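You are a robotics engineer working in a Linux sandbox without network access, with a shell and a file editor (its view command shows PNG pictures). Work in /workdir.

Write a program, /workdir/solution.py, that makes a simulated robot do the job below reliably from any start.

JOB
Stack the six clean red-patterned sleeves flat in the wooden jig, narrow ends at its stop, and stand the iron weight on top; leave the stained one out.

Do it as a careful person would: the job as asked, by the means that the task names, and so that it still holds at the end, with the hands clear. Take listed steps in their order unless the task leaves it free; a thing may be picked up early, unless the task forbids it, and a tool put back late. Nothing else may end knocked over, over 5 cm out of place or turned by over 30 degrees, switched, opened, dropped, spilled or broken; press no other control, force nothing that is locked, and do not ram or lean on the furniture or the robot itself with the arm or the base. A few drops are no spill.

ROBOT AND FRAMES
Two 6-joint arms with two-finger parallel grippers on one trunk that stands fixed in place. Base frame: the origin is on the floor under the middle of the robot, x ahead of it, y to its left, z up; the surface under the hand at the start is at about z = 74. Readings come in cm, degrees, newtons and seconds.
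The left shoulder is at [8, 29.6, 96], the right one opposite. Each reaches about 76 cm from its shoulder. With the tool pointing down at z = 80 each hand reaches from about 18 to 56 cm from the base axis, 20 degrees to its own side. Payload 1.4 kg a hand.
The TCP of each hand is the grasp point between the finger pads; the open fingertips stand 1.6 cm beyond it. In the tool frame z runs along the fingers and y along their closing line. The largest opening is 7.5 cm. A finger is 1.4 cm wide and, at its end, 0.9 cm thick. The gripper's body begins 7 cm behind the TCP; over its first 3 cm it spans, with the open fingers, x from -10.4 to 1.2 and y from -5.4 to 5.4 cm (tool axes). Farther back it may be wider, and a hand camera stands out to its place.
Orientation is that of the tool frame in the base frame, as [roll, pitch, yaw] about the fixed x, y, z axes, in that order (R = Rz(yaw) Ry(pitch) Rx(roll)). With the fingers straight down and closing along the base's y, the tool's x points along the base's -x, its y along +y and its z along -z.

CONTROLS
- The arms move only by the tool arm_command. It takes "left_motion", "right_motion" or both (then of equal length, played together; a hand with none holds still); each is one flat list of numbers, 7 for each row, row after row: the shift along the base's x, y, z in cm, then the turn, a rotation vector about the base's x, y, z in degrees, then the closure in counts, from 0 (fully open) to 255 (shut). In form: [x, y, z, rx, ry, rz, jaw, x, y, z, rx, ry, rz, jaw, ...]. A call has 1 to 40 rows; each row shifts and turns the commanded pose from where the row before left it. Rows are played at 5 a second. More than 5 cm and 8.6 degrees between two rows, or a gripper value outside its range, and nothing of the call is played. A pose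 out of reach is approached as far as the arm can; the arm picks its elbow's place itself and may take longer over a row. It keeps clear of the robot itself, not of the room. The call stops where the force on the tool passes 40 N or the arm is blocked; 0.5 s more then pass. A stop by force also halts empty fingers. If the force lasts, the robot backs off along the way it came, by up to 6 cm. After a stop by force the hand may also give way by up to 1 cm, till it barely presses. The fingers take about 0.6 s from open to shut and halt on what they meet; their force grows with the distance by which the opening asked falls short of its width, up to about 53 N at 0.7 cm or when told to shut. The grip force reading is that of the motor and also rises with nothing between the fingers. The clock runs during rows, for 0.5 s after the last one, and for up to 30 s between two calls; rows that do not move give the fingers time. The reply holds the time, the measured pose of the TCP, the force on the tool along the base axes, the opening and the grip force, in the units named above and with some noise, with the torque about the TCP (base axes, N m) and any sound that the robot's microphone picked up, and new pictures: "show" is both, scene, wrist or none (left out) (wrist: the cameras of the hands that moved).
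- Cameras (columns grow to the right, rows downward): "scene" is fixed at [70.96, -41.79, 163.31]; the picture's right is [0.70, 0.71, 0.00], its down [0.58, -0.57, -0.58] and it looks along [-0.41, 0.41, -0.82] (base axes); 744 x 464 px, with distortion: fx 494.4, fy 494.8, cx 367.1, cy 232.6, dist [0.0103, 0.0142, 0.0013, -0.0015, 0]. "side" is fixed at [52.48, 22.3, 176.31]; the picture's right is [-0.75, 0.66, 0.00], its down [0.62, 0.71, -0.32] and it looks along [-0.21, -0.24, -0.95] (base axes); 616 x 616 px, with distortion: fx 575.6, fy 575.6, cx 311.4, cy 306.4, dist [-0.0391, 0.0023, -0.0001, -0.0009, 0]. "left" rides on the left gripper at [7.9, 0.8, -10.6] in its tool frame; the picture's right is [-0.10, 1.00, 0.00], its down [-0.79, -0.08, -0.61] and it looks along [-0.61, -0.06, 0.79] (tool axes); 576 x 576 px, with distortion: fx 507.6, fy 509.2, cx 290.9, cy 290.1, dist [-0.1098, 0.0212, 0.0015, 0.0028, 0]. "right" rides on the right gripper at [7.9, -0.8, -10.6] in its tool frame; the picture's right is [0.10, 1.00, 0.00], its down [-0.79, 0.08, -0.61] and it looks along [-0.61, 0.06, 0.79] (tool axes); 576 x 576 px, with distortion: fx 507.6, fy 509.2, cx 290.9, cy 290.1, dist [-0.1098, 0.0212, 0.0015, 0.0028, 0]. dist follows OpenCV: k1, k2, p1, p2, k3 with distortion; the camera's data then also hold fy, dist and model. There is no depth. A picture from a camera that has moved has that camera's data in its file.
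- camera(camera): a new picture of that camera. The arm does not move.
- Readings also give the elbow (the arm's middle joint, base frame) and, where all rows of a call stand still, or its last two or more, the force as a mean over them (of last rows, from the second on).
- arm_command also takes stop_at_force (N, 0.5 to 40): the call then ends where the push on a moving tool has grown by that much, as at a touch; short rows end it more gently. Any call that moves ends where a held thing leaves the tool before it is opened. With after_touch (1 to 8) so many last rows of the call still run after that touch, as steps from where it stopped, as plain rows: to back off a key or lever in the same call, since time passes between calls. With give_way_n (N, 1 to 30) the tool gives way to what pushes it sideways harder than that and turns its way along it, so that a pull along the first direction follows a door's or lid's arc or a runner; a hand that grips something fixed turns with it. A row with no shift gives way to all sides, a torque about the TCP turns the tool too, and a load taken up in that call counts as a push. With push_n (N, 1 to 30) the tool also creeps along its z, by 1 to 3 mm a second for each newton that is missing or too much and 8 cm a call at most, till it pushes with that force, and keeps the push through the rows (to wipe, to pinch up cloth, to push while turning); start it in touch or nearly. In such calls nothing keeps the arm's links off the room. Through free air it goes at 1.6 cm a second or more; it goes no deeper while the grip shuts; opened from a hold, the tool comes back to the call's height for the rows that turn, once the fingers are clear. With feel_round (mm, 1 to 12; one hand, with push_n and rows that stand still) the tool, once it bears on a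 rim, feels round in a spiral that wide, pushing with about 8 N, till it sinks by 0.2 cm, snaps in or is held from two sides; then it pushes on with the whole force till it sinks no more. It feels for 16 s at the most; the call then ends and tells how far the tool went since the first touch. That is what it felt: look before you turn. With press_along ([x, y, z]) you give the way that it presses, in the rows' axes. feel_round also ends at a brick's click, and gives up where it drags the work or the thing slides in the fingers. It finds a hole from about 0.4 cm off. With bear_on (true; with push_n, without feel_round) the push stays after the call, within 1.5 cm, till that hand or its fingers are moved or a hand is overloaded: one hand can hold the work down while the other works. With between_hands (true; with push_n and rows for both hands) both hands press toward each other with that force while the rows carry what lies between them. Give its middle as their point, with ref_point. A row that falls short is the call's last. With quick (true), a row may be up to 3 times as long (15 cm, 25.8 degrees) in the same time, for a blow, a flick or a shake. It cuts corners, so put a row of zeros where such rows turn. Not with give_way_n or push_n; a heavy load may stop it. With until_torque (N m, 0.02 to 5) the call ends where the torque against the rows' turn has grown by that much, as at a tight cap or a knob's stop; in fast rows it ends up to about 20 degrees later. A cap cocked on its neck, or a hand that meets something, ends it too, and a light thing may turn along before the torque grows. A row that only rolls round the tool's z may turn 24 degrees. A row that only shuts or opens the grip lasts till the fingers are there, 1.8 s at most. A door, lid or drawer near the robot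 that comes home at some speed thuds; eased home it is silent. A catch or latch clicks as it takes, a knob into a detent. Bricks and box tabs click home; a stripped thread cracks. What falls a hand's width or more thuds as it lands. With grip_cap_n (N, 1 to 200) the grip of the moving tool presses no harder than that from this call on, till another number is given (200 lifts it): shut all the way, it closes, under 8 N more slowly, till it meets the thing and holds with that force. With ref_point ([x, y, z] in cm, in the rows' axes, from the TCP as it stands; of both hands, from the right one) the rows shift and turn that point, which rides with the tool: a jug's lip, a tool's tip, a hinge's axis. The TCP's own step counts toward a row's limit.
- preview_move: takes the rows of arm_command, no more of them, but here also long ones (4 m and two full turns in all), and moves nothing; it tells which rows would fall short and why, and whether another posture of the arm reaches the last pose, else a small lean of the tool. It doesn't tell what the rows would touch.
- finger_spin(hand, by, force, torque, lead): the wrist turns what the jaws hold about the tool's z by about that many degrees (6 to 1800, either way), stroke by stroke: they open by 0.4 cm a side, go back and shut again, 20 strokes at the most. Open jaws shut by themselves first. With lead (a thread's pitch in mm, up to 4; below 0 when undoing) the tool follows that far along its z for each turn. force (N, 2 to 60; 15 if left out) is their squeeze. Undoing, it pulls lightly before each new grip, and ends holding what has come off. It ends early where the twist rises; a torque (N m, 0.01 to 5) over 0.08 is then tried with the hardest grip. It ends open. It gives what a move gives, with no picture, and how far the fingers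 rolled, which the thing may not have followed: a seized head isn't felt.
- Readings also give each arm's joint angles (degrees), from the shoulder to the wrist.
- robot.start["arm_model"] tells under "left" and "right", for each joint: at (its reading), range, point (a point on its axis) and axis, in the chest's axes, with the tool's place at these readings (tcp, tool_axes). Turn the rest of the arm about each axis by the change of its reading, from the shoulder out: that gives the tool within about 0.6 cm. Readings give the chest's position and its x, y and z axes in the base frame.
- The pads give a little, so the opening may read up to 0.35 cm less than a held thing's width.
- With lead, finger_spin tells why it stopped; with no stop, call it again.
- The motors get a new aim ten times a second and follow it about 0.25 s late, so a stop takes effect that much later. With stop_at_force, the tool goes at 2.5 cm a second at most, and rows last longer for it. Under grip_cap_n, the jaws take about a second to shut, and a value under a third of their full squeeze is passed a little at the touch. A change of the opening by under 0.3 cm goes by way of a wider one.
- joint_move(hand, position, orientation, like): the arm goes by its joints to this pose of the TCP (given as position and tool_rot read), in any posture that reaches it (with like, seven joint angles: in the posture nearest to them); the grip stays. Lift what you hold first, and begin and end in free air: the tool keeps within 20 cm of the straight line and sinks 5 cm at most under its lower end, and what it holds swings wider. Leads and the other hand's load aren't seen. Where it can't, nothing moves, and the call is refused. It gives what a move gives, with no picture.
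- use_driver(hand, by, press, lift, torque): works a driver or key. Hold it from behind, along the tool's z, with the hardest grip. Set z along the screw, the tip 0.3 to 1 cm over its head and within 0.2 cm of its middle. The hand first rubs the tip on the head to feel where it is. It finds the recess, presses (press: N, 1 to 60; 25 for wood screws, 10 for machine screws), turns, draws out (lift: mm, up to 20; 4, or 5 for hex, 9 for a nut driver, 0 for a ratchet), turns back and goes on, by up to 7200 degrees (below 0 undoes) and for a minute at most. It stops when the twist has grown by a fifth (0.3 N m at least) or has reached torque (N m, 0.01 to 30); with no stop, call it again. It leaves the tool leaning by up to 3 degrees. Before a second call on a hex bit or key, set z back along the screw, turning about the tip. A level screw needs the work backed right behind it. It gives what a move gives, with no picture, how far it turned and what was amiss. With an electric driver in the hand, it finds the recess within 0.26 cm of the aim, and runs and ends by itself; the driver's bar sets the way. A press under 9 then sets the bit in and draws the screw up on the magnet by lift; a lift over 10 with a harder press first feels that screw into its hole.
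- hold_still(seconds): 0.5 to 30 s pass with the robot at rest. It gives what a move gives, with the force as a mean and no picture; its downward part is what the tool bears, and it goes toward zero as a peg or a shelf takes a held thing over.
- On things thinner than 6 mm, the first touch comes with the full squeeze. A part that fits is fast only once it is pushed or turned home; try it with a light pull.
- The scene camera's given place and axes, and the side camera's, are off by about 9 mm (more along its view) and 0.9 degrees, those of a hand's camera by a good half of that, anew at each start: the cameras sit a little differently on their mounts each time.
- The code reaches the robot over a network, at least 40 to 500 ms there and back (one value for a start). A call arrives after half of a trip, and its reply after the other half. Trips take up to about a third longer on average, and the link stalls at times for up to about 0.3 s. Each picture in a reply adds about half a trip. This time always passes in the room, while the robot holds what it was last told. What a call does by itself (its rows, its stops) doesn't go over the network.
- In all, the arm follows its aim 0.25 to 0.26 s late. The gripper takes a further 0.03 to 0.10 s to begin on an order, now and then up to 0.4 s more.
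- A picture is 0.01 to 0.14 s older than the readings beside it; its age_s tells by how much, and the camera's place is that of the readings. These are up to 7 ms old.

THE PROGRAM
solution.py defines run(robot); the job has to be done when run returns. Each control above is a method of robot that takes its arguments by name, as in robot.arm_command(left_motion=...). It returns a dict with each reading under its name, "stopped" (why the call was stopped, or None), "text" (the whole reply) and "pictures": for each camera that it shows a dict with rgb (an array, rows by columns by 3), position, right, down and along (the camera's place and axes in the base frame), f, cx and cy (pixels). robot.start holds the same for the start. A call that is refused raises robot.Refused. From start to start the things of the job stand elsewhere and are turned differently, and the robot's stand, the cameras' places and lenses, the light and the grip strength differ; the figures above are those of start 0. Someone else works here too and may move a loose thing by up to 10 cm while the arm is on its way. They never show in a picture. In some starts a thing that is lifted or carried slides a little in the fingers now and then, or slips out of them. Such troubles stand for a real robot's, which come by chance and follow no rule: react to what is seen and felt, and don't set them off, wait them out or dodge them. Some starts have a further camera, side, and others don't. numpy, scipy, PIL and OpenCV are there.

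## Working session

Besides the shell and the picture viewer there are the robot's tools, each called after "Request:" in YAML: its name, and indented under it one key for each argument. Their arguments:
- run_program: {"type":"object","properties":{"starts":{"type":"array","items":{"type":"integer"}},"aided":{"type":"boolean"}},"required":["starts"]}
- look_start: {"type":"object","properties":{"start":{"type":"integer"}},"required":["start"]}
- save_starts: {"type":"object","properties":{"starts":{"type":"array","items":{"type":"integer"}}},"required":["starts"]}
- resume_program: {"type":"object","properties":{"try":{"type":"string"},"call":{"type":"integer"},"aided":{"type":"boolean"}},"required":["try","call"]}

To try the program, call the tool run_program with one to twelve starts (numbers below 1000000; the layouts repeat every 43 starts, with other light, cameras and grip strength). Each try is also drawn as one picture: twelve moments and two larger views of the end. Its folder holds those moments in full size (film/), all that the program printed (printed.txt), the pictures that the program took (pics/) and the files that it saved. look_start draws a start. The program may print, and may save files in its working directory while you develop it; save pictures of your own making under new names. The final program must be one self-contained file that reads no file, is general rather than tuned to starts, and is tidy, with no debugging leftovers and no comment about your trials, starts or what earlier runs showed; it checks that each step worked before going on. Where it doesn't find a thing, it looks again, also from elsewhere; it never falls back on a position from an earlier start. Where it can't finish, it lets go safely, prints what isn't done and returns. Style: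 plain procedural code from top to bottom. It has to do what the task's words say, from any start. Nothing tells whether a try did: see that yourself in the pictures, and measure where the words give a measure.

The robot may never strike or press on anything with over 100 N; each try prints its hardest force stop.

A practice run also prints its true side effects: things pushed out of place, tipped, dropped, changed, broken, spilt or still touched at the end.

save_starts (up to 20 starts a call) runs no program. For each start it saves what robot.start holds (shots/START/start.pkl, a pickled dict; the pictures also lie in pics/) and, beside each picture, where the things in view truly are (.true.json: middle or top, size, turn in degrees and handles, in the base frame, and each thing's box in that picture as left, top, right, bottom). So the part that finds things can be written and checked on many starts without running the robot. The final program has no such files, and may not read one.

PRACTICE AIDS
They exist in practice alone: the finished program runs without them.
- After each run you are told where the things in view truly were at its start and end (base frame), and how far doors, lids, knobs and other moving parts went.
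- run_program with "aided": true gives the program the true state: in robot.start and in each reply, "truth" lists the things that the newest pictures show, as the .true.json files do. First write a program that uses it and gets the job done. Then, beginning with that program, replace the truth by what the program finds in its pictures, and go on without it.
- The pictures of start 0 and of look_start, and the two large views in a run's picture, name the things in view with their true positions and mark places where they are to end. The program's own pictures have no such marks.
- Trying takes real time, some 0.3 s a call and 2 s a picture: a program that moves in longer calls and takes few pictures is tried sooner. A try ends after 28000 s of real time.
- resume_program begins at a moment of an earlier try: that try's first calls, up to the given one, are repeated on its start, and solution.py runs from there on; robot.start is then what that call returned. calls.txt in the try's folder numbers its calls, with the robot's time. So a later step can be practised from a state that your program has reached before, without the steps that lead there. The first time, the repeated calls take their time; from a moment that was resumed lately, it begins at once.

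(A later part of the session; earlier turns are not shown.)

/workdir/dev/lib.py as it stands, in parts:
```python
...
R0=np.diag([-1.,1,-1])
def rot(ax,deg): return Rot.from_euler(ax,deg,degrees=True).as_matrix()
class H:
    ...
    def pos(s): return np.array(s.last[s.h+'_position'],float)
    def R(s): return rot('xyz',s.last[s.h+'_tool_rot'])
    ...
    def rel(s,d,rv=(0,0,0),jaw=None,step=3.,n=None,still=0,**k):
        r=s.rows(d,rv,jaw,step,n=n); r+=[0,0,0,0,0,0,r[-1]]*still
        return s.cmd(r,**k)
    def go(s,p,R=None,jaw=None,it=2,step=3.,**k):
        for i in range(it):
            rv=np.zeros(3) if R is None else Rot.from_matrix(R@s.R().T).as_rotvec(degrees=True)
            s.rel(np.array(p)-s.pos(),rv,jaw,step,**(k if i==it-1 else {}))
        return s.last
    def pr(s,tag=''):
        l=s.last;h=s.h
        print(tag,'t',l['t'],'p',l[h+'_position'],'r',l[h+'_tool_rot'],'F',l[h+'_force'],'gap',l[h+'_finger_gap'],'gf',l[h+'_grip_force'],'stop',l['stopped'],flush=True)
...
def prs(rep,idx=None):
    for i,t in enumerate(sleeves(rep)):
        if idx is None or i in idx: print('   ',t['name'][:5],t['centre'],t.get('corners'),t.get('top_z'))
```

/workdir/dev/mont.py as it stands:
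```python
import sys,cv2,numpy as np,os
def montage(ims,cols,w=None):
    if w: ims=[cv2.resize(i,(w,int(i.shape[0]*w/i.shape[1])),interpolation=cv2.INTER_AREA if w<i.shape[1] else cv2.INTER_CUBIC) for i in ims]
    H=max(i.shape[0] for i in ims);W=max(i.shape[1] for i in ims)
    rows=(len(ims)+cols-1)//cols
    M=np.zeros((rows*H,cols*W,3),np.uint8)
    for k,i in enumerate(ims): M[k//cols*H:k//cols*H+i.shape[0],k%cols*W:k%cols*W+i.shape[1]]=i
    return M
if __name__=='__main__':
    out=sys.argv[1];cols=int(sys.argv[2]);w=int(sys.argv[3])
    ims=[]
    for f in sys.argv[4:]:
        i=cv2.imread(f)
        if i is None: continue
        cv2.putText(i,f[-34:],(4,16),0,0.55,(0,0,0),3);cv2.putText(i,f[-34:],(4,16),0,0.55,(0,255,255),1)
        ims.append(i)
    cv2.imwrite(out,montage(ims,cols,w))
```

Request:
resume_program:
  try: "runs/003_start0"
  call: 27
  aided: true

```text
start 0: the program ran to its end; ended at 23 s after 5 calls; force stops 0; side effects: red sleeve is still touched; picture: runs/004_start0/film.png
truly, at the start (base frame, cm): red-patterned sleeve middle [38.4, 39.2, 75.0]; red-patterned sleeve middle [38.7, 31.9, 75.0]; red-patterned sleeve middle [39.0, 25.1, 75.0]; red-patterned sleeve middle [38.4, 17.9, 75.0]; red-patterned sleeve middle [39.0, 4.0, 75.0]; red-patterned sleeve middle [38.4, -3.1, 75.0]; round iron weight middle [55.5, -6.5, 76.3], turned -180.0 degrees; red locking key middle [28.5, -37.0, 75.0], turned -83.0 degrees; red locking key middle [36.5, -37.0, 75.0], turned -98.0 degrees; steel printing frame middle [31.0, -54.5, 74.9], turned -90.0 degrees; spit picture block middle [47.8, -41.5, 75.2], turned -2.0 degrees; stained red-patterned sleeve middle [38.7, 11.2, 75.0]; letter r block middle [47.8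, -48.0, 75.2], turned -96.0 degrees; letter a block middle [47.8, -35.0, 75.2], turned -87.0 degrees; letter o block middle [55.5, -40.5, 75.2], turned -85.0 degrees; letter a block middle [55.5, -46.1, 75.2], turned 88.0 degrees
truly, at the end (base frame, cm): red-patterned sleeve middle [38.4, 39.2, 75.0]; red-patterned sleeve middle [38.7, 31.9, 75.0]; red-patterned sleeve middle [39.0, 25.1, 75.0]; red-patterned sleeve middle [38.4, 17.9, 75.0]; red-patterned sleeve middle [39.0, 4.0, 75.0]; red-patterned sleeve middle [38.4, -3.1, 75.0]; round iron weight middle [55.5, -6.5, 76.3], turned -180.0 degrees; stained red-patterned sleeve middle [38.7, 11.2, 75.0]; red locking key middle [28.5, -37.0, 75.0], turned -83.0 degrees; red locking key middle [36.5, -37.0, 75.0], turned -98.0 degrees; steel printing frame middle [31.0, -54.5, 74.9], turned -90.0 degrees; spit picture block middle [47.8, -41.5, 75.2], turned -2.0 degrees; letter r block middle [47.8, -48.0, 75.2], turned -96.0 degrees; letter a block middle [47.8, -35.0, 75.2], turned -87.0 degrees; letter o block middle [55.5, -40.5, 75.2], turned -85.0 degrees; letter a block middle [55.5, -46.1, 75.2], turned 88.0 degrees
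 t 16.5 p [24.44, -0.97, 76.71] r [177.8, -1.5, -179.6] F [3.5, -3.6, -2.4] gap 7.48 gf 0.1 stop None
 t 18.0 p [24.99, -1.7, 76.69] r [180.0, 0.1, -179.7] F [1.2, -0.8, 1.1] gap 7.48 gf 0.2 stop None
    red-p [38.4, -3.1, 75.0] [[24.7, -0.2, 75.0], [24.7, -5.8, 75.0], [51.4, -9.3, 75.0], [51.6, 2.7, 75.1]] 75.1
    red-p [39.0, 4.0, 75.0] [[25.3, 6.8, 75.0], [25.3, 1.2, 75.0], [52.1, -2.1, 75.0], [52.1, 9.9, 75.1]] 75.1
 t 19.5 p [25.12, -1.96, 76.58] r [-179.3, 0.6, -179.7] F [0.4, -0.7, 2.3] gap 7.48 gf 0.1 stop None
    red-p [38.4, -3.1, 75.0] [[24.7, -0.2, 75.0], [24.7, -5.8, 75.0], [51.4, -9.3, 75.0], [51.6, 2.7, 75.1]] 75.1
    red-p [39.0, 4.0, 75.0] [[25.3, 6.8, 75.0], [25.3, 1.2, 74.9], [52.1, -2.1, 75.0], [52.1, 9.9, 75.1]] 75.1
 t 21.1 p [25.18, -2.01, 76.4] r [-179.1, 0.8, -179.7] F [1.1, 0.3, 3.1] gap 7.48 gf 0.0 stop None
    red-p [38.4, -3.1, 75.0] [[24.7, -0.2, 75.0], [24.7, -5.8, 75.0], [51.4, -9.3, 75.0], [51.6, 2.7, 75.1]] 75.1
    red-p [39.0, 4.0, 75.0] [[25.3, 6.8, 75.0], [25.3, 1.2, 74.8], [52.1, -2.1, 75.0], [52.1, 9.9, 75.1]] 75.1
 t 22.6 p [25.17, -2.0, 76.39] r [-179.1, 0.8, -179.7] F [-0.2, -0.2, 2.9] gap 7.48 gf 0.1 stop None
    red-p [38.4, -3.1, 75.0] [[24.7, -0.2, 75.0], [24.7, -5.8, 75.0], [51.4, -9.3, 75.0], [51.6, 2.7, 75.1]] 75.1
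    red-p [39.0, 4.0, 75.0] [[25.3, 6.8, 75.0], [25.3, 1.2, 74.8], [52.1, -2.1, 75.0], [52.1, 9.9, 75.1]] 75.1
```

```bash
cd /workdir; ls runs/004_start0/pics runs/004_start0/film; python3 dev/mont.py dev/m1.png 3 576 runs/004_start0/pics/0[0-9][1-9]_left.png runs/004_start0/pics/030_left.png
```

```text
runs/004_start0/film:
00_0s.png
01_0s.png
02_5s.png
03_5s.png
04_11s.png
05_11s.png
06_15s.png
07_15s.png
08_21s.png
09_21s.png
10_23s.png
11_23s.png

runs/004_start0/pics:
030_left.json
030_left.png
030_scene.json
030_scene.png
031_left.json
031_left.png
032_left.json
032_left.png
033_left.json
033_left.png
034_left.json
034_left.png
036_left.json
036_left.png
```

View /workdir/dev/m1.png

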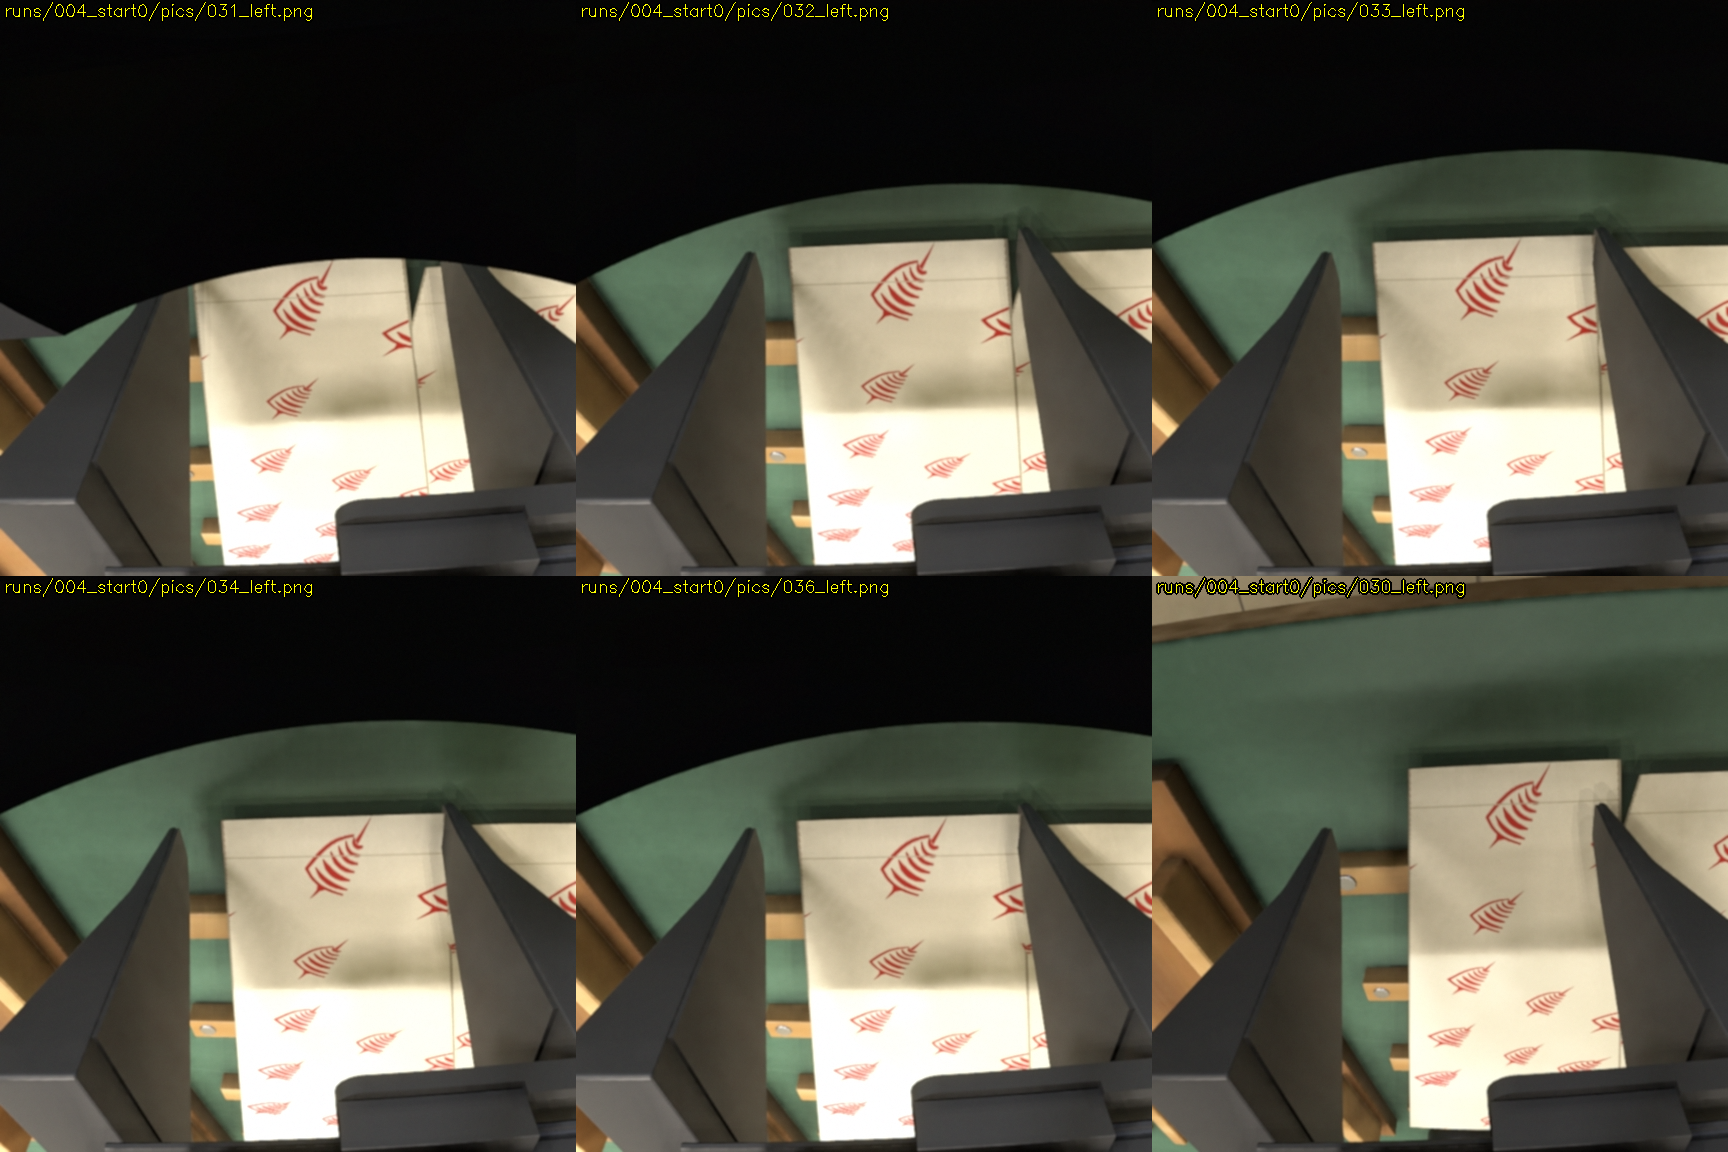

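```bash
cd /workdir; cat > solution.py <<'E'
import sys; sys.path.insert(0,'/workdir/dev')
from lib import *
def run(robot):
    L=H(robot,'left')
    c=L.pos().copy();Rc=L.R()
    def mv(d,rv=(0,0,0),**k):
        nonlocal c,Rc
        L.rel(d,rv,**k);c=c+d;Rc=Rot.from_rotvec(rv,degrees=True).as_matrix()@Rc
        l=L.last
        print(np.array(d),k,'t',l['t'],'err',L.pos()-c,Rot.from_matrix(L.R()@Rc.T).as_rotvec(degrees=True),'F',l['left_force'],l['stopped'])
    mv(np.array([30,-3,90])-c,Rot.from_matrix(R0@Rc.T).as_rotvec(degrees=True))
    mv((0,0,0));mv((0,0,0),n=5)
    mv((0,0,-8));mv((0,0,0),n=5)
    for d in [(-.6,1.6,0),(0,0,0),(.6,-1.6,0),(0,0,0),(0,.3,0),(0,.3,0),(0,.3,0),(0,-.3,0),(0,-.3,0),(0,-.3,0),(.3,0,0),(.3,0,0),(.3,0,0),(-.3,0,0),(-.3,0,0),(-.3,0,0),(0,0,.3),(0,0,.3),(0,0,.3),(0,0,-.3),(0,0,-.3),(0,0,-.3),(0,3,0),(0,-3,0),(0,0,3),(0,0,-3)]:
        mv(d)
    mv((0,20,0));mv((0,0,0),n=5);mv((0,-20,0));mv((0,0,0),n=5)
E
```

```text
(no output)
```

Request:
run_program:
  starts: [0]

```text
start 0: the program ran to its end; ended at 42 s after 35 calls; force stops 0; side effects: none; picture: runs/005_start0/film.png
truly, at the start (base frame, cm): red-patterned sleeve middle [38.4, 39.2, 75.0]; red-patterned sleeve middle [38.7, 31.9, 75.0]; red-patterned sleeve middle [39.0, 25.1, 75.0]; red-patterned sleeve middle [38.4, 17.9, 75.0]; red-patterned sleeve middle [39.0, 4.0, 75.0]; red-patterned sleeve middle [38.4, -3.1, 75.0]; round iron weight middle [55.5, -6.5, 76.3], turned -180.0 degrees; red locking key middle [28.5, -37.0, 75.0], turned -83.0 degrees; red locking key middle [36.5, -37.0, 75.0], turned -98.0 degrees; steel printing frame middle [31.0, -54.5, 74.9], turned -90.0 degrees; spit picture block middle [47.8, -41.5, 75.2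], turned -2.0 degrees; stained red-patterned sleeve middle [38.7, 11.2, 75.0]; letter r block middle [47.8, -48.0, 75.2], turned -96.0 degrees; letter a block middle [47.8, -35.0, 75.2], turned -87.0 degrees; letter o block middle [55.5, -40.5, 75.2], turned -85.0 degrees; letter a block middle [55.5, -46.1, 75.2], turned 88.0 degrees
truly, at the end (base frame, cm): red-patterned sleeve middle [38.4, 39.2, 75.0]; red-patterned sleeve middle [38.7, 31.9, 75.0]; red-patterned sleeve middle [39.0, 25.1, 75.0]; red-patterned sleeve middle [38.4, 17.9, 75.0]; red-patterned sleeve middle [39.0, 4.0, 75.0]; red-patterned sleeve middle [38.4, -3.1, 75.0]; round iron weight middle [55.5, -6.5, 76.3], turned -180.0 degrees; stained red-patterned sleeve middle [38.7, 11.2, 75.0]; red locking key middle [28.5, -37.0, 75.0], turned -83.0 degrees; red locking key middle [36.5, -37.0, 75.0], turned -98.0 degrees; steel printing frame middle [31.0, -54.5, 74.9], turned -90.0 degrees; spit picture block middle [47.8, -41.5, 75.2], turned -2.0 degrees; letter r block middle [47.8, -48.0, 75.2], turned -96.0 degrees; letter a block middle [47.8, -35.0, 75.2], turned -87.0 degrees; letter o block middle [55.5, -40.5, 75.2], turned -85.0 degrees; letter a block middle [55.5, -46.1, 75.2], turned 88.0 degrees
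[ 0.6 -1.6  0. ] {} t 11.6 err [ 0.25 -0.13  0.61] [-1.2  -1.   -0.21] F [-3.8, 4.8, 1.6] None
[0 0 0] {} t 12.6 err [ 0.16 -0.04  0.41] [-0.7 -0.6 -0.2] F [-4.9, 5.4, -0.5] None
[0.  0.3 0. ] {} t 13.6 err [ 0.21 -0.29  0.41] [-0.8 -0.6 -0.1] F [-1.8, 1.3, 0.3] None
[0.  0.3 0. ] {} t 14.6 err [ 0.23 -0.48  0.34] [-0.7 -0.5 -0. ] F [2.1, -3.4, 1.0] None
[0.  0.3 0. ] {} t 15.6 err [ 0.01 -0.45  0.1 ] [-0.2 -0.1 -0. ] F [1.8, -4.0, 0.4] None
[ 0.  -0.3  0. ] {} t 16.6 err [ 0.   -0.14  0.1 ] [-0.2 -0.1 -0. ] F [-1.2, -0.1, 0.3] None
[ 0.  -0.3  0. ] {} t 17.6 err [-0.1   0.09  0.09] [-0.1  0.  -0.1] F [-3.0, 3.9, -0.2] None
[ 0.  -0.3  0. ] {} t 18.5 err [0.12 0.01 0.37] [-0.6 -0.5 -0.2] F [-4.2, 5.7, 0.3] None
[0.3 0.  0. ] {} t 19.5 err [ 0.01 -0.08  0.41] [-0.7 -0.5 -0. ] F [-6.2, 6.5, 0.7] None
[0.3 0.  0. ] {} t 20.5 err [-0.08 -0.19  0.39] [-0.7 -0.5 -0. ] F [-5.7, 6.3, 0.8] None
[0.3 0.  0. ] {} t 21.5 err [-0.24 -0.33  0.42] [-0.7 -0.5  0.1] F [-5.3, 5.4, 0.7] None
[-0.3  0.   0. ] {} t 22.5 err [ 0.03 -0.31  0.42] [-0.7 -0.5  0.1] F [-4.3, 2.5, 0.6] None
[-0.3  0.   0. ] {} t 23.5 err [ 0.25 -0.35  0.44] [-0.7 -0.5 -0.1] F [1.0, 0.2, 1.4] None
[-0.3  0.   0. ] {} t 24.5 err [ 0.35 -0.26  0.33] [-0.5 -0.3 -0.2] F [2.7, -2.4, 1.0] None
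[0.  0.  0.3] {} t 25.5 err [ 0.32 -0.26  0.02] [-0.4 -0.3 -0.2] F [2.6, -2.5, 0.5] None
[0.  0.  0.3] {} t 26.4 err [ 0.31 -0.24 -0.27] [-0.4 -0.2 -0.2] F [1.1, 0.0, -0.8] None
[0.  0.  0.3] {} t 27.5 err [ 0.19 -0.09 -0.54] [-0.   0.  -0.2] F [0.2, -0.3, -1.2] None
[ 0.   0.  -0.3] {} t 28.4 err [ 0.14 -0.02 -0.24] [ 0.1  0.2 -0.2] F [0.9, -0.6, -1.0] None
[ 0.   0.  -0.3] {} t 29.4 err [ 0.14 -0.02  0.05] [ 0.1  0.2 -0.2] F [1.2, -1.1, -0.9] None
[ 0.   0.  -0.3] {} t 30.4 err [ 0.12 -0.01  0.33] [ 0.1  0.2 -0.2] F [3.1, -2.7, 1.1] None
[0 3 0] {} t 31.4 err [-0.67  0.29 -0.82] [2.29 2.11 0.66] F [3.8, -4.2, -1.8] None
[ 0 -3  0] {} t 32.4 err [0.54 0.04 0.66] [-1.41 -1.19 -0.61] F [-3.2, 4.5, 1.5] None
[0 0 3] {} t 33.4 err [ 0.26 -0.03 -1.14] [-0.1  0.  -0.3] F [0.2, 1.2, -2.2] None
[ 0  0 -3] {} t 34.3 err [0.1  0.13 1.17] [-0.1  0.  -0.3] F [0.9, 0.4, 2.6] None
[ 0 20  0] {} t 36.5 err [-0.33 -0.13 -0.32] [0.98 1.51 1.59] F [4.8, -2.1, -0.7] None
[0 0 0] {'n': 5} t 38.2 err [-0.15  0.01 -0.34] [0.8  1.2  0.39] F [4.0, -2.3, -0.1] None
[  0 -20   0] {} t 40.4 err [ 0.5  -0.18  0.38] [-1.61 -1.39 -1.02] F [-4.9, 5.3, -0.2] None
[0 0 0] {'n': 5} t 42.2 err [0.16 0.04 0.42] [-0.7 -0.5 -0.4] F [-4.5, 5.8, 1.2] None
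```

```bash
cd /workdir; cat > solution.py <<'E'
import sys; sys.path.insert(0,'/workdir/dev')
from lib import *
def run(robot):
    L=H(robot,'left');Rr=H(robot,'right')
    Rr.go((33,-24,86),rot('z',100)@rot('y',-30)@R0,it=1);Rr.pr()
    def see(tag):
        L.pr(tag);prs(L.last,[0,1]);robot.camera(camera='right')
    L.rel((0.3,0,-0.8),n=3,show='both');see('down')
    for j in (40,70,110,160):
        L.rel((0,0,0),jaw=j,n=2,show='both');see(j)
    L.rel((0,0,4),n=4,show='both');see('up')
    L.rel((0,0,4),n=4,show='both');see('up')
E
```

```text
(no output)
```

Request:
resume_program:
  try: "runs/004_start0"
  call: 32
  aided: true

```text
start 0: the program ran to its end; ended at 47 s after 15 calls; force stops 0; side effects: none; picture: runs/006_start0/film.png
truly, at the start (base frame, cm): red-patterned sleeve middle [38.4, 39.2, 75.0]; red-patterned sleeve middle [38.7, 31.9, 75.0]; red-patterned sleeve middle [39.0, 25.1, 75.0]; red-patterned sleeve middle [38.4, 17.9, 75.0]; red-patterned sleeve middle [39.0, 4.0, 75.0]; red-patterned sleeve middle [38.4, -3.1, 75.0]; round iron weight middle [55.5, -6.5, 76.3], turned -180.0 degrees; red locking key middle [28.5, -37.0, 75.0], turned -83.0 degrees; red locking key middle [36.5, -37.0, 75.0], turned -98.0 degrees; steel printing frame middle [31.0, -54.5, 74.9], turned -90.0 degrees; spit picture block middle [47.8, -41.5, 75.2], turned -2.0 degrees; stained red-patterned sleeve middle [38.7, 11.2, 75.0]; letter r block middle [47.8, -48.0, 75.2], turned -96.0 degrees; letter a block middle [47.8, -35.0, 75.2], turned -87.0 degrees; letter o block middle [55.5, -40.5, 75.2], turned -85.0 degrees; letter a block middle [55.5, -46.1, 75.2], turned 88.0 degrees
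truly, at the end (base frame, cm): red-patterned sleeve middle [38.4, 39.2, 75.0]; red-patterned sleeve middle [38.7, 31.9, 75.0]; red-patterned sleeve middle [39.0, 25.1, 75.0]; red-patterned sleeve middle [38.4, 17.9, 75.0]; red-patterned sleeve middle [39.0, 3.9, 75.0]; red-patterned sleeve middle [38.7, -3.6, 75.0]; round iron weight middle [55.5, -6.5, 76.3], turned -180.0 degrees; red locking key middle [36.5, -37.0, 75.0], turned -98.0 degrees; red locking key middle [28.5, -37.0, 75.0], turned -83.0 degrees; letter a block middle [47.8, -35.0, 75.2], turned -87.0 degrees; stained red-patterned sleeve middle [38.7, 11.2, 75.0]; spit picture block middle [47.8, -41.5, 75.2], turned -2.0 degrees; letter m block middle [55.5, -35.0, 75.2], turned -94.0 degrees; letter o block middle [55.5, -40.5, 75.2], turned -85.0 degrees; letter r block middle [47.8, -48.0, 75.2], turned -96.0 degrees; steel printing frame middle [31.0, -54.5, 74.9], turned -90.0 degrees
 t 26.9 p [33.01, -24.51, 86.59] r [179.5, 28.8, -82.4] F [1.1, -0.2, 2.3] gap 7.52 gf 0.0 stop None
down t 28.3 p [25.16, -1.94, 76.33] r [-179.2, 0.7, -179.7] F [0.0, 0.0, 2.5] gap 7.48 gf 0.1 stop None
    red-p [38.4, -3.1, 75.0] [[24.7, -0.2, 75.0], [24.7, -5.8, 75.0], [51.4, -9.3, 75.0], [51.6, 2.7, 75.1]] 75.1
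    red-p [39.0, 4.0, 75.0] [[25.3, 6.9, 74.9], [25.3, 1.3, 74.7], [52.1, -2.1, 75.0], [52.1, 9.9, 75.1]] 75.1
40 t 30.4 p [25.08, -1.87, 76.17] r [-179.4, 0.5, -179.7] F [-1.4, 1.7, 2.2] gap 6.3 gf 0.0 stop None
    red-p [38.5, -3.2, 75.0] [[24.7, -0.5, 75.0], [24.8, -6.1, 75.0], [51.6, -9.1, 75.0], [51.5, 2.9, 75.1]] 75.1
    red-p [39.0, 3.9, 75.0] [[25.3, 6.8, 75.0], [25.3, 1.2, 75.0], [52.1, -2.1, 75.0], [52.1, 9.9, 75.1]] 75.1
70 t 32.4 p [25.07, -1.87, 76.15] r [-179.5, 0.5, -179.8] F [-0.7, 1.0, 2.2] gap 5.4 gf 0.1 stop None
    red-p [38.5, -3.3, 75.0] [[24.7, -0.9, 74.9], [24.9, -6.5, 74.8], [51.8, -8.9, 75.0], [51.4, 3.1, 75.1]] 75.1
    red-p [39.0, 3.9, 75.0] [[25.3, 6.7, 75.0], [25.3, 1.1, 75.0], [52.1, -2.1, 75.0], [52.1, 9.9, 75.1]] 75.1
110 t 39.1 p [25.05, -1.83, 76.11] r [-179.5, 0.5, -179.8] F [-0.6, -0.4, 1.5] gap 4.28 gf 0.0 stop None
    red-p [38.6, -3.5, 75.0] [[24.7, -1.4, 74.8], [25.1, -7.0, 74.7], [52.0, -8.8, 75.0], [51.3, 3.2, 75.1]] 75.2
    red-p [39.0, 3.9, 75.1] [[25.3, 6.7, 75.0], [25.3, 1.1, 75.0], [52.1, -2.1, 75.0], [52.1, 9.9, 75.1]] 75.1
160 t 41.3 p [25.04, -1.81, 76.1] r [-179.6, 0.5, -179.8] F [-0.5, 0.0, 2.1] gap 2.8 gf 0.1 stop None
    red-p [38.7, -3.6, 75.0] [[24.8, -2.2, 74.6], [25.3, -7.7, 74.8], [52.3, -8.3, 75.0], [51.1, 3.6, 75.1]] 75.1
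    red-p [39.0, 3.9, 75.0] [[25.3, 6.6, 75.0], [25.3, 1.0, 75.0], [52.1, -2.1, 75.0], [52.0, 9.9, 75.1]] 75.1
up t 43.5 p [24.62, -1.23, 78.3] r [179.3, -0.4, -179.9] F [-0.4, 1.2, -2.1] gap 2.8 gf 0.0 stop None
    red-p [38.7, -3.6, 75.0] [[24.8, -2.1, 75.0], [25.3, -7.7, 75.0], [52.3, -8.3, 75.0], [51.1, 3.6, 75.1]] 75.1
    red-p [39.0, 3.9, 75.0] [[25.3, 6.7, 75.0], [25.3, 1.1, 75.0], [52.1, -2.1, 75.0], [52.0, 9.9, 75.1]] 75.1
up t 45.9 p [24.71, -1.27, 82.27] r [179.2, -0.4, -179.9] F [0.1, 0.1, -3.3] gap 2.8 gf 0.1 stop None
    red-p [38.7, -3.6, 75.0] [[24.8, -2.1, 75.0], [25.3, -7.7, 75.0], [52.3, -8.3, 75.0], [51.1, 3.6, 75.1]] 75.1
    red-p [39.0, 3.9, 75.0] [[25.3, 6.7, 75.0], [25.3, 1.1, 75.0], [52.1, -2.1, 75.0], [52.0, 9.9, 75.1]] 75.1
```

```bash
cd /workdir; ls runs/006_start0/pics | grep png | tr '\n' ' '; python3 dev/mont.py dev/m1.png 4 440 $(ls runs/006_start0/pics/*_left.png | sed -n '2p;3p;5p;6p') $(ls runs/006_start0/pics/*_right.png | sed -n '1p;2p;4p;5p')
```

```text
038_left.png 041_left.png 041_scene.png 042_right.png 043_left.png 043_scene.png 044_right.png 045_left.png 045_scene.png 046_right.png 047_left.png 047_scene.png 048_right.png 049_left.png 049_scene.png 050_right.png 051_left.png 051_scene.png 052_right.png 053_left.png 053_scene.png 054_right.png 
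```

View /workdir/dev/m1.png

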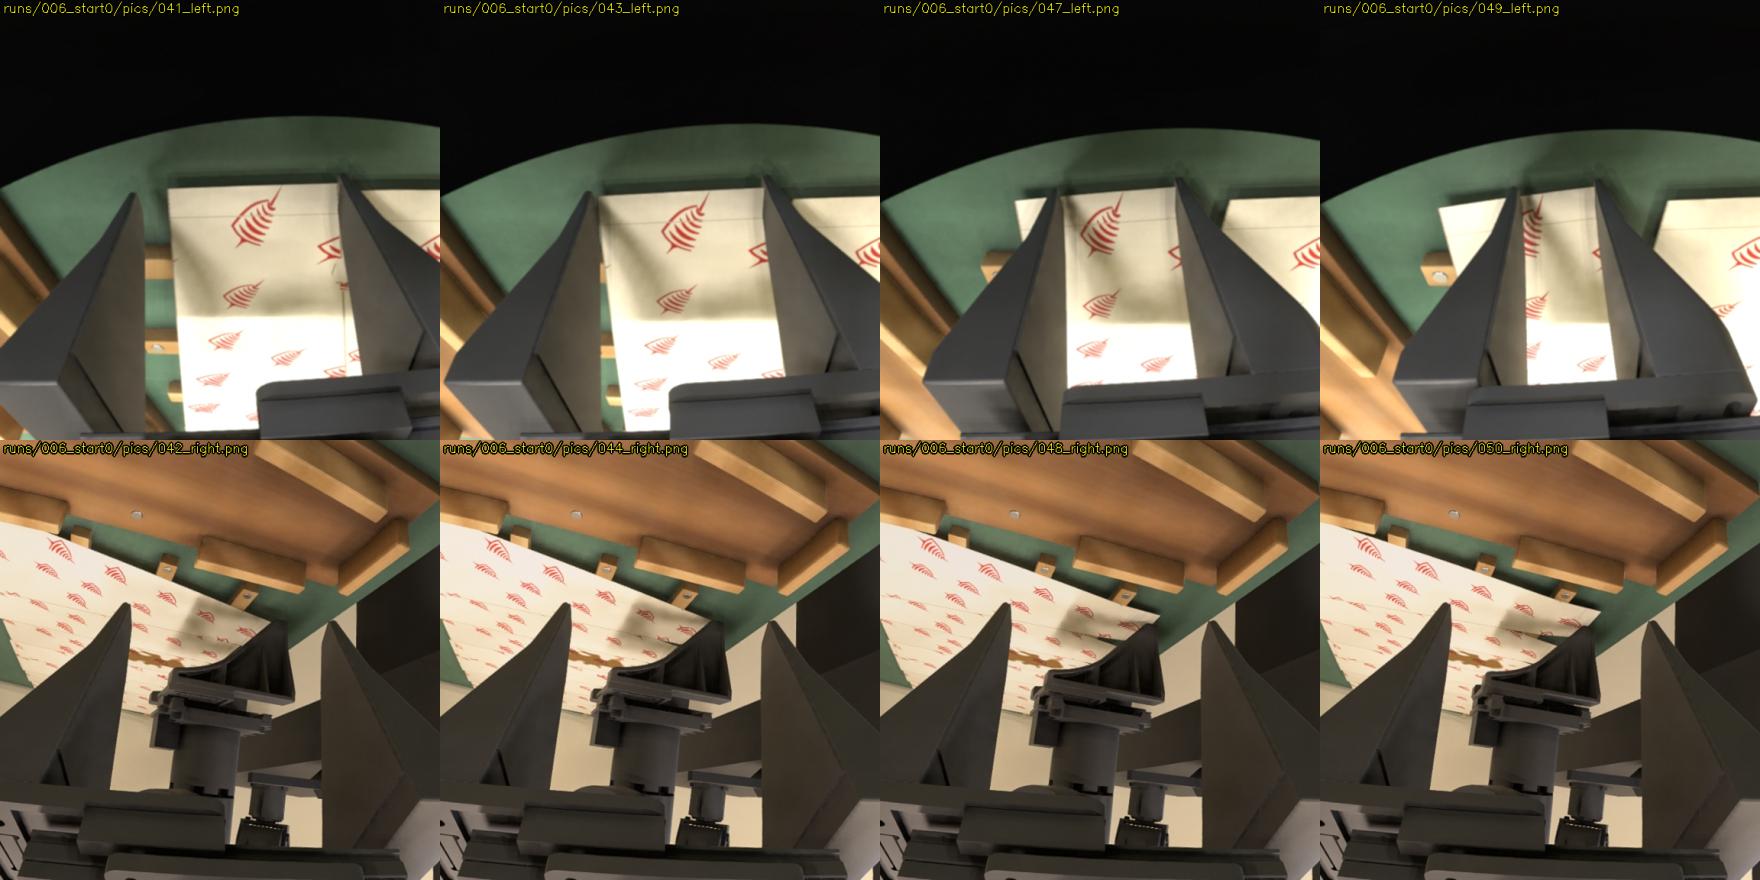

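```bash
cd /workdir; cat > solution.py <<'E'
import sys; sys.path.insert(0,'/workdir/dev')
from lib import *
def run(robot):
    L=H(robot,'left');Rr=H(robot,'right')
    for p,R in [((34,-20,92),rot('y',12)@R0),((40,-20,96),rot('y',20)@R0),((32,-20,84),rot('y',5)@R0),((40,-28,88),rot('z',70)@R0),((46,-26,88),rot('z',100)@R0),((36,-14,90),rot('z',-40)@R0)]:
        Rr.go(p,R,it=1);Rr.rel((0,0,0),n=2,show='wrist');Rr.pr()
    Rr.go((30,-36,98),R0,it=1)
    Rr.go((38,-27,84),rot('z',100)@rot('y',-40)@R0,it=1)
    for p,R in [((36,30,94),rot('y',10)@R0),((36,14,94),rot('y',10)@R0),((36,0,94),rot('y',10)@R0),((33,-2,86),rot('y',5)@R0),((30.7,-2.5,80),R0)]:
        L.go(p,R,it=1);L.rel((0,0,0),n=2,show='wrist');L.pr()
E
```

```text
(no output)
```

Request:
run_program:
  starts: [1]
  aided: true

```text
start 1: the program ran to its end; ended at 44 s after 24 calls; force stops 0; side effects: none; picture: runs/007_start1/film.png
truly, at the start (base frame, cm): red-patterned sleeve middle [43.4, 39.2, 75.0]; red-patterned sleeve middle [43.7, 31.9, 75.0]; red-patterned sleeve middle [44.0, 25.1, 75.0]; red-patterned sleeve middle [43.4, 17.9, 75.0]; red-patterned sleeve middle [44.0, 3.9, 75.0]; red-patterned sleeve middle [43.4, -3.2, 75.0]; round iron weight middle [63.7, -15.8, 76.3], turned -60.0 degrees; red locking key middle [33.5, -37.0, 75.0], turned -83.0 degrees; steel printing frame middle [36.0, -54.5, 74.9], turned -90.0 degrees; red locking key middle [41.5, -37.0, 75.0], turned -98.0 degrees; stained red-patterned sleeve middle [43.7, 11.1, 75.0]; spit picture block middle [52.8, -41.5, 75.2], turned -2.0 degrees; letter r block middle [52.8, -48.0, 75.2], turned -96.0 degrees; letter a block middle [52.8, -35.0, 75.2], turned -87.0 degrees; letter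 a block middle [60.5, -46.1, 75.2], turned 88.0 degrees; letter o block middle [60.5, -40.6, 75.2], turned -85.0 degrees
truly, at the end (base frame, cm): red-patterned sleeve middle [43.4, 39.2, 75.0]; red-patterned sleeve middle [43.7, 31.9, 75.0]; red-patterned sleeve middle [44.0, 25.1, 75.0]; red-patterned sleeve middle [43.4, 17.9, 75.0]; red-patterned sleeve middle [44.0, 3.9, 75.0]; red-patterned sleeve middle [43.4, -3.2, 75.0]; round iron weight middle [63.7, -15.8, 76.3], turned -60.0 degrees; red locking key middle [41.5, -37.0, 75.0], turned -98.0 degrees; red locking key middle [33.5, -37.0, 75.0], turned -83.0 degrees; stained red-patterned sleeve middle [43.7, 11.1, 75.0]; letter a block middle [52.8, -35.0, 75.2], turned -87.0 degrees; spit picture block middle [52.8, -41.5, 75.2], turned -2.0 degrees; letter m block middle [60.5, -35.0, 75.2], turned -94.0 degrees; letter r block middle [52.8, -48.0, 75.2], turned -96.0 degrees; letter o block middle [60.5, -40.6, 75.2], turned -85.0 degrees; steel printing frame middle [36.0, -54.5, 74.9], turned -90.0 degrees
 t 3.7 p [33.92, -20.19, 92.09] r [-179.6, -11.0, -179.5] F [-6.0, -2.4, -1.0] gap 7.5 gf 0.1 stop None
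 t 5.9 p [36.69, -19.89, 93.9] r [-179.5, -14.9, 179.3] F [-8.4, -1.7, -3.2] gap 7.5 gf 0.1 stop None
 t 8.6 p [31.88, -20.01, 83.28] r [179.2, -7.3, -179.5] F [6.1, 0.3, -1.5] gap 7.5 gf 0.1 stop None
 t 12.8 p [39.65, -27.85, 87.33] r [178.8, 0.5, -110.2] F [0.1, 0.6, -2.8] gap 7.5 gf 0.1 stop None
 t 15.9 p [46.35, -26.34, 89.44] r [-178.1, 1.1, -80.8] F [-8.5, -1.9, -1.1] gap 7.5 gf 0.0 stop None
 t 22.5 p [36.23, -14.05, 89.08] r [-179.5, -1.3, 141.3] F [7.5, 1.8, 0.1] gap 7.5 gf 0.1 stop None
 t 32.6 p [35.82, 29.82, 94.02] r [-180.0, -9.3, -179.5] F [-7.9, -1.3, -2.6] gap 7.49 gf 0.1 stop None
 t 35.6 p [36.18, 14.46, 94.11] r [179.8, -9.8, 178.9] F [-8.2, 3.5, -2.7] gap 7.49 gf 0.1 stop None
 t 38.1 p [36.01, 6.76, 93.99] r [-179.5, -9.7, 179.4] F [-8.3, 4.4, -3.2] gap 7.49 gf 0.0 stop None
 t 40.9 p [33.14, -2.33, 86.87] r [-178.9, -5.4, -179.6] F [1.1, -0.2, 2.0] gap 7.49 gf 0.0 stop None
 t 43.4 p [30.56, -2.1, 78.56] r [178.7, -1.3, -179.9] F [4.2, -4.2, -0.1] gap 7.49 gf 0.0 stop None
```

```bash
cd /workdir; python3 dev/mont.py dev/m1.png 4 460 $(ls runs/007_start1/pics/*_right.png | tail -n +2) $(ls runs/007_start1/pics/*_left.png | tail -n +2)
```

```text
(no output)
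```

View /workdir/dev/m1.png

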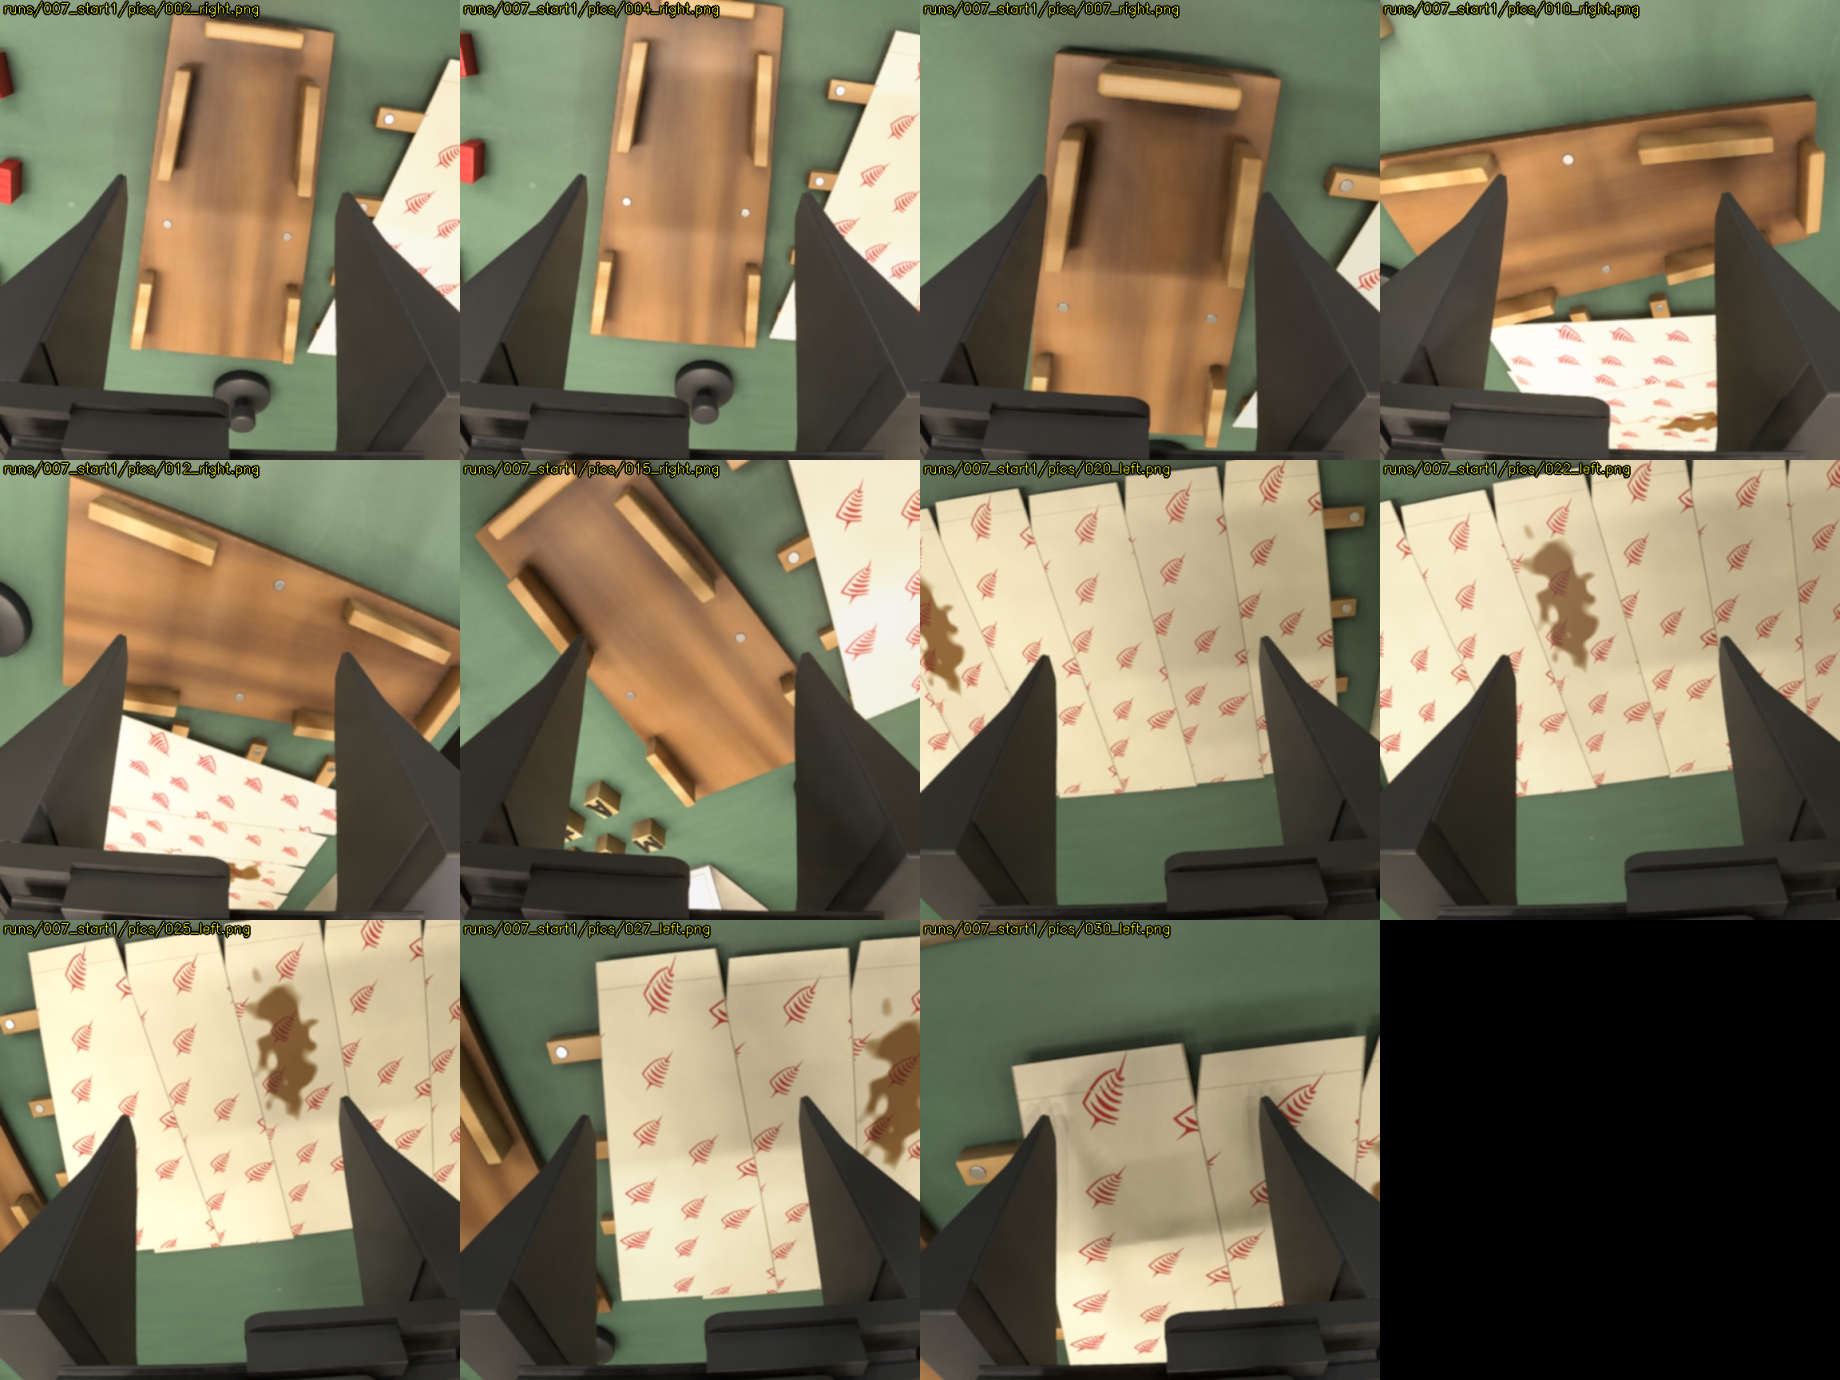

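```bash
cd /workdir; cat >> dev/lib.py <<'E'
def settle(L,p,R=None,tol=.12,n=8,**k):
    for i in range(n):
        e=np.array(p)-L.pos()
        rv=np.zeros(3) if R is None else Rot.from_matrix(R@L.R().T).as_rotvec(degrees=True)
        if np.linalg.norm(e)<tol and np.linalg.norm(rv)<1: break
        g=1 if i==0 else .7
        L.rel(e*g,rv*g,step=1.5,still=1)
    print('settle',i,e,rv)
E
cat > solution.py <<'E'
import sys; sys.path.insert(0,'/workdir/dev')
from lib import *
def run(robot):
    L=H(robot,'left');Rr=H(robot,'right')
    def see(tag):
        L.pr(tag);prs(L.last,[0,1]);robot.camera(camera='right')
    L.rel((0,0,1.5))
    settle(L,(29.9,-3.5,78.8),R0);robot.camera(camera='left')
    settle(L,(29.9,-3.5,77.5),R0);robot.camera(camera='left')
    L.rel((0,0,-1.5),n=5,show='wrist');see('down')
    L.rel((0,0,-1.5),n=5,show='wrist');see('down')
    for j in (40,60,90,130):
        L.rel((0,0,0),jaw=j,n=2,show='both');see(j)
    L.rel((0,0,6),n=6,show='both');see('up')
    L.rel((0,0,4),n=4,show='both');see('up')
E
```

```text
(no output)
```

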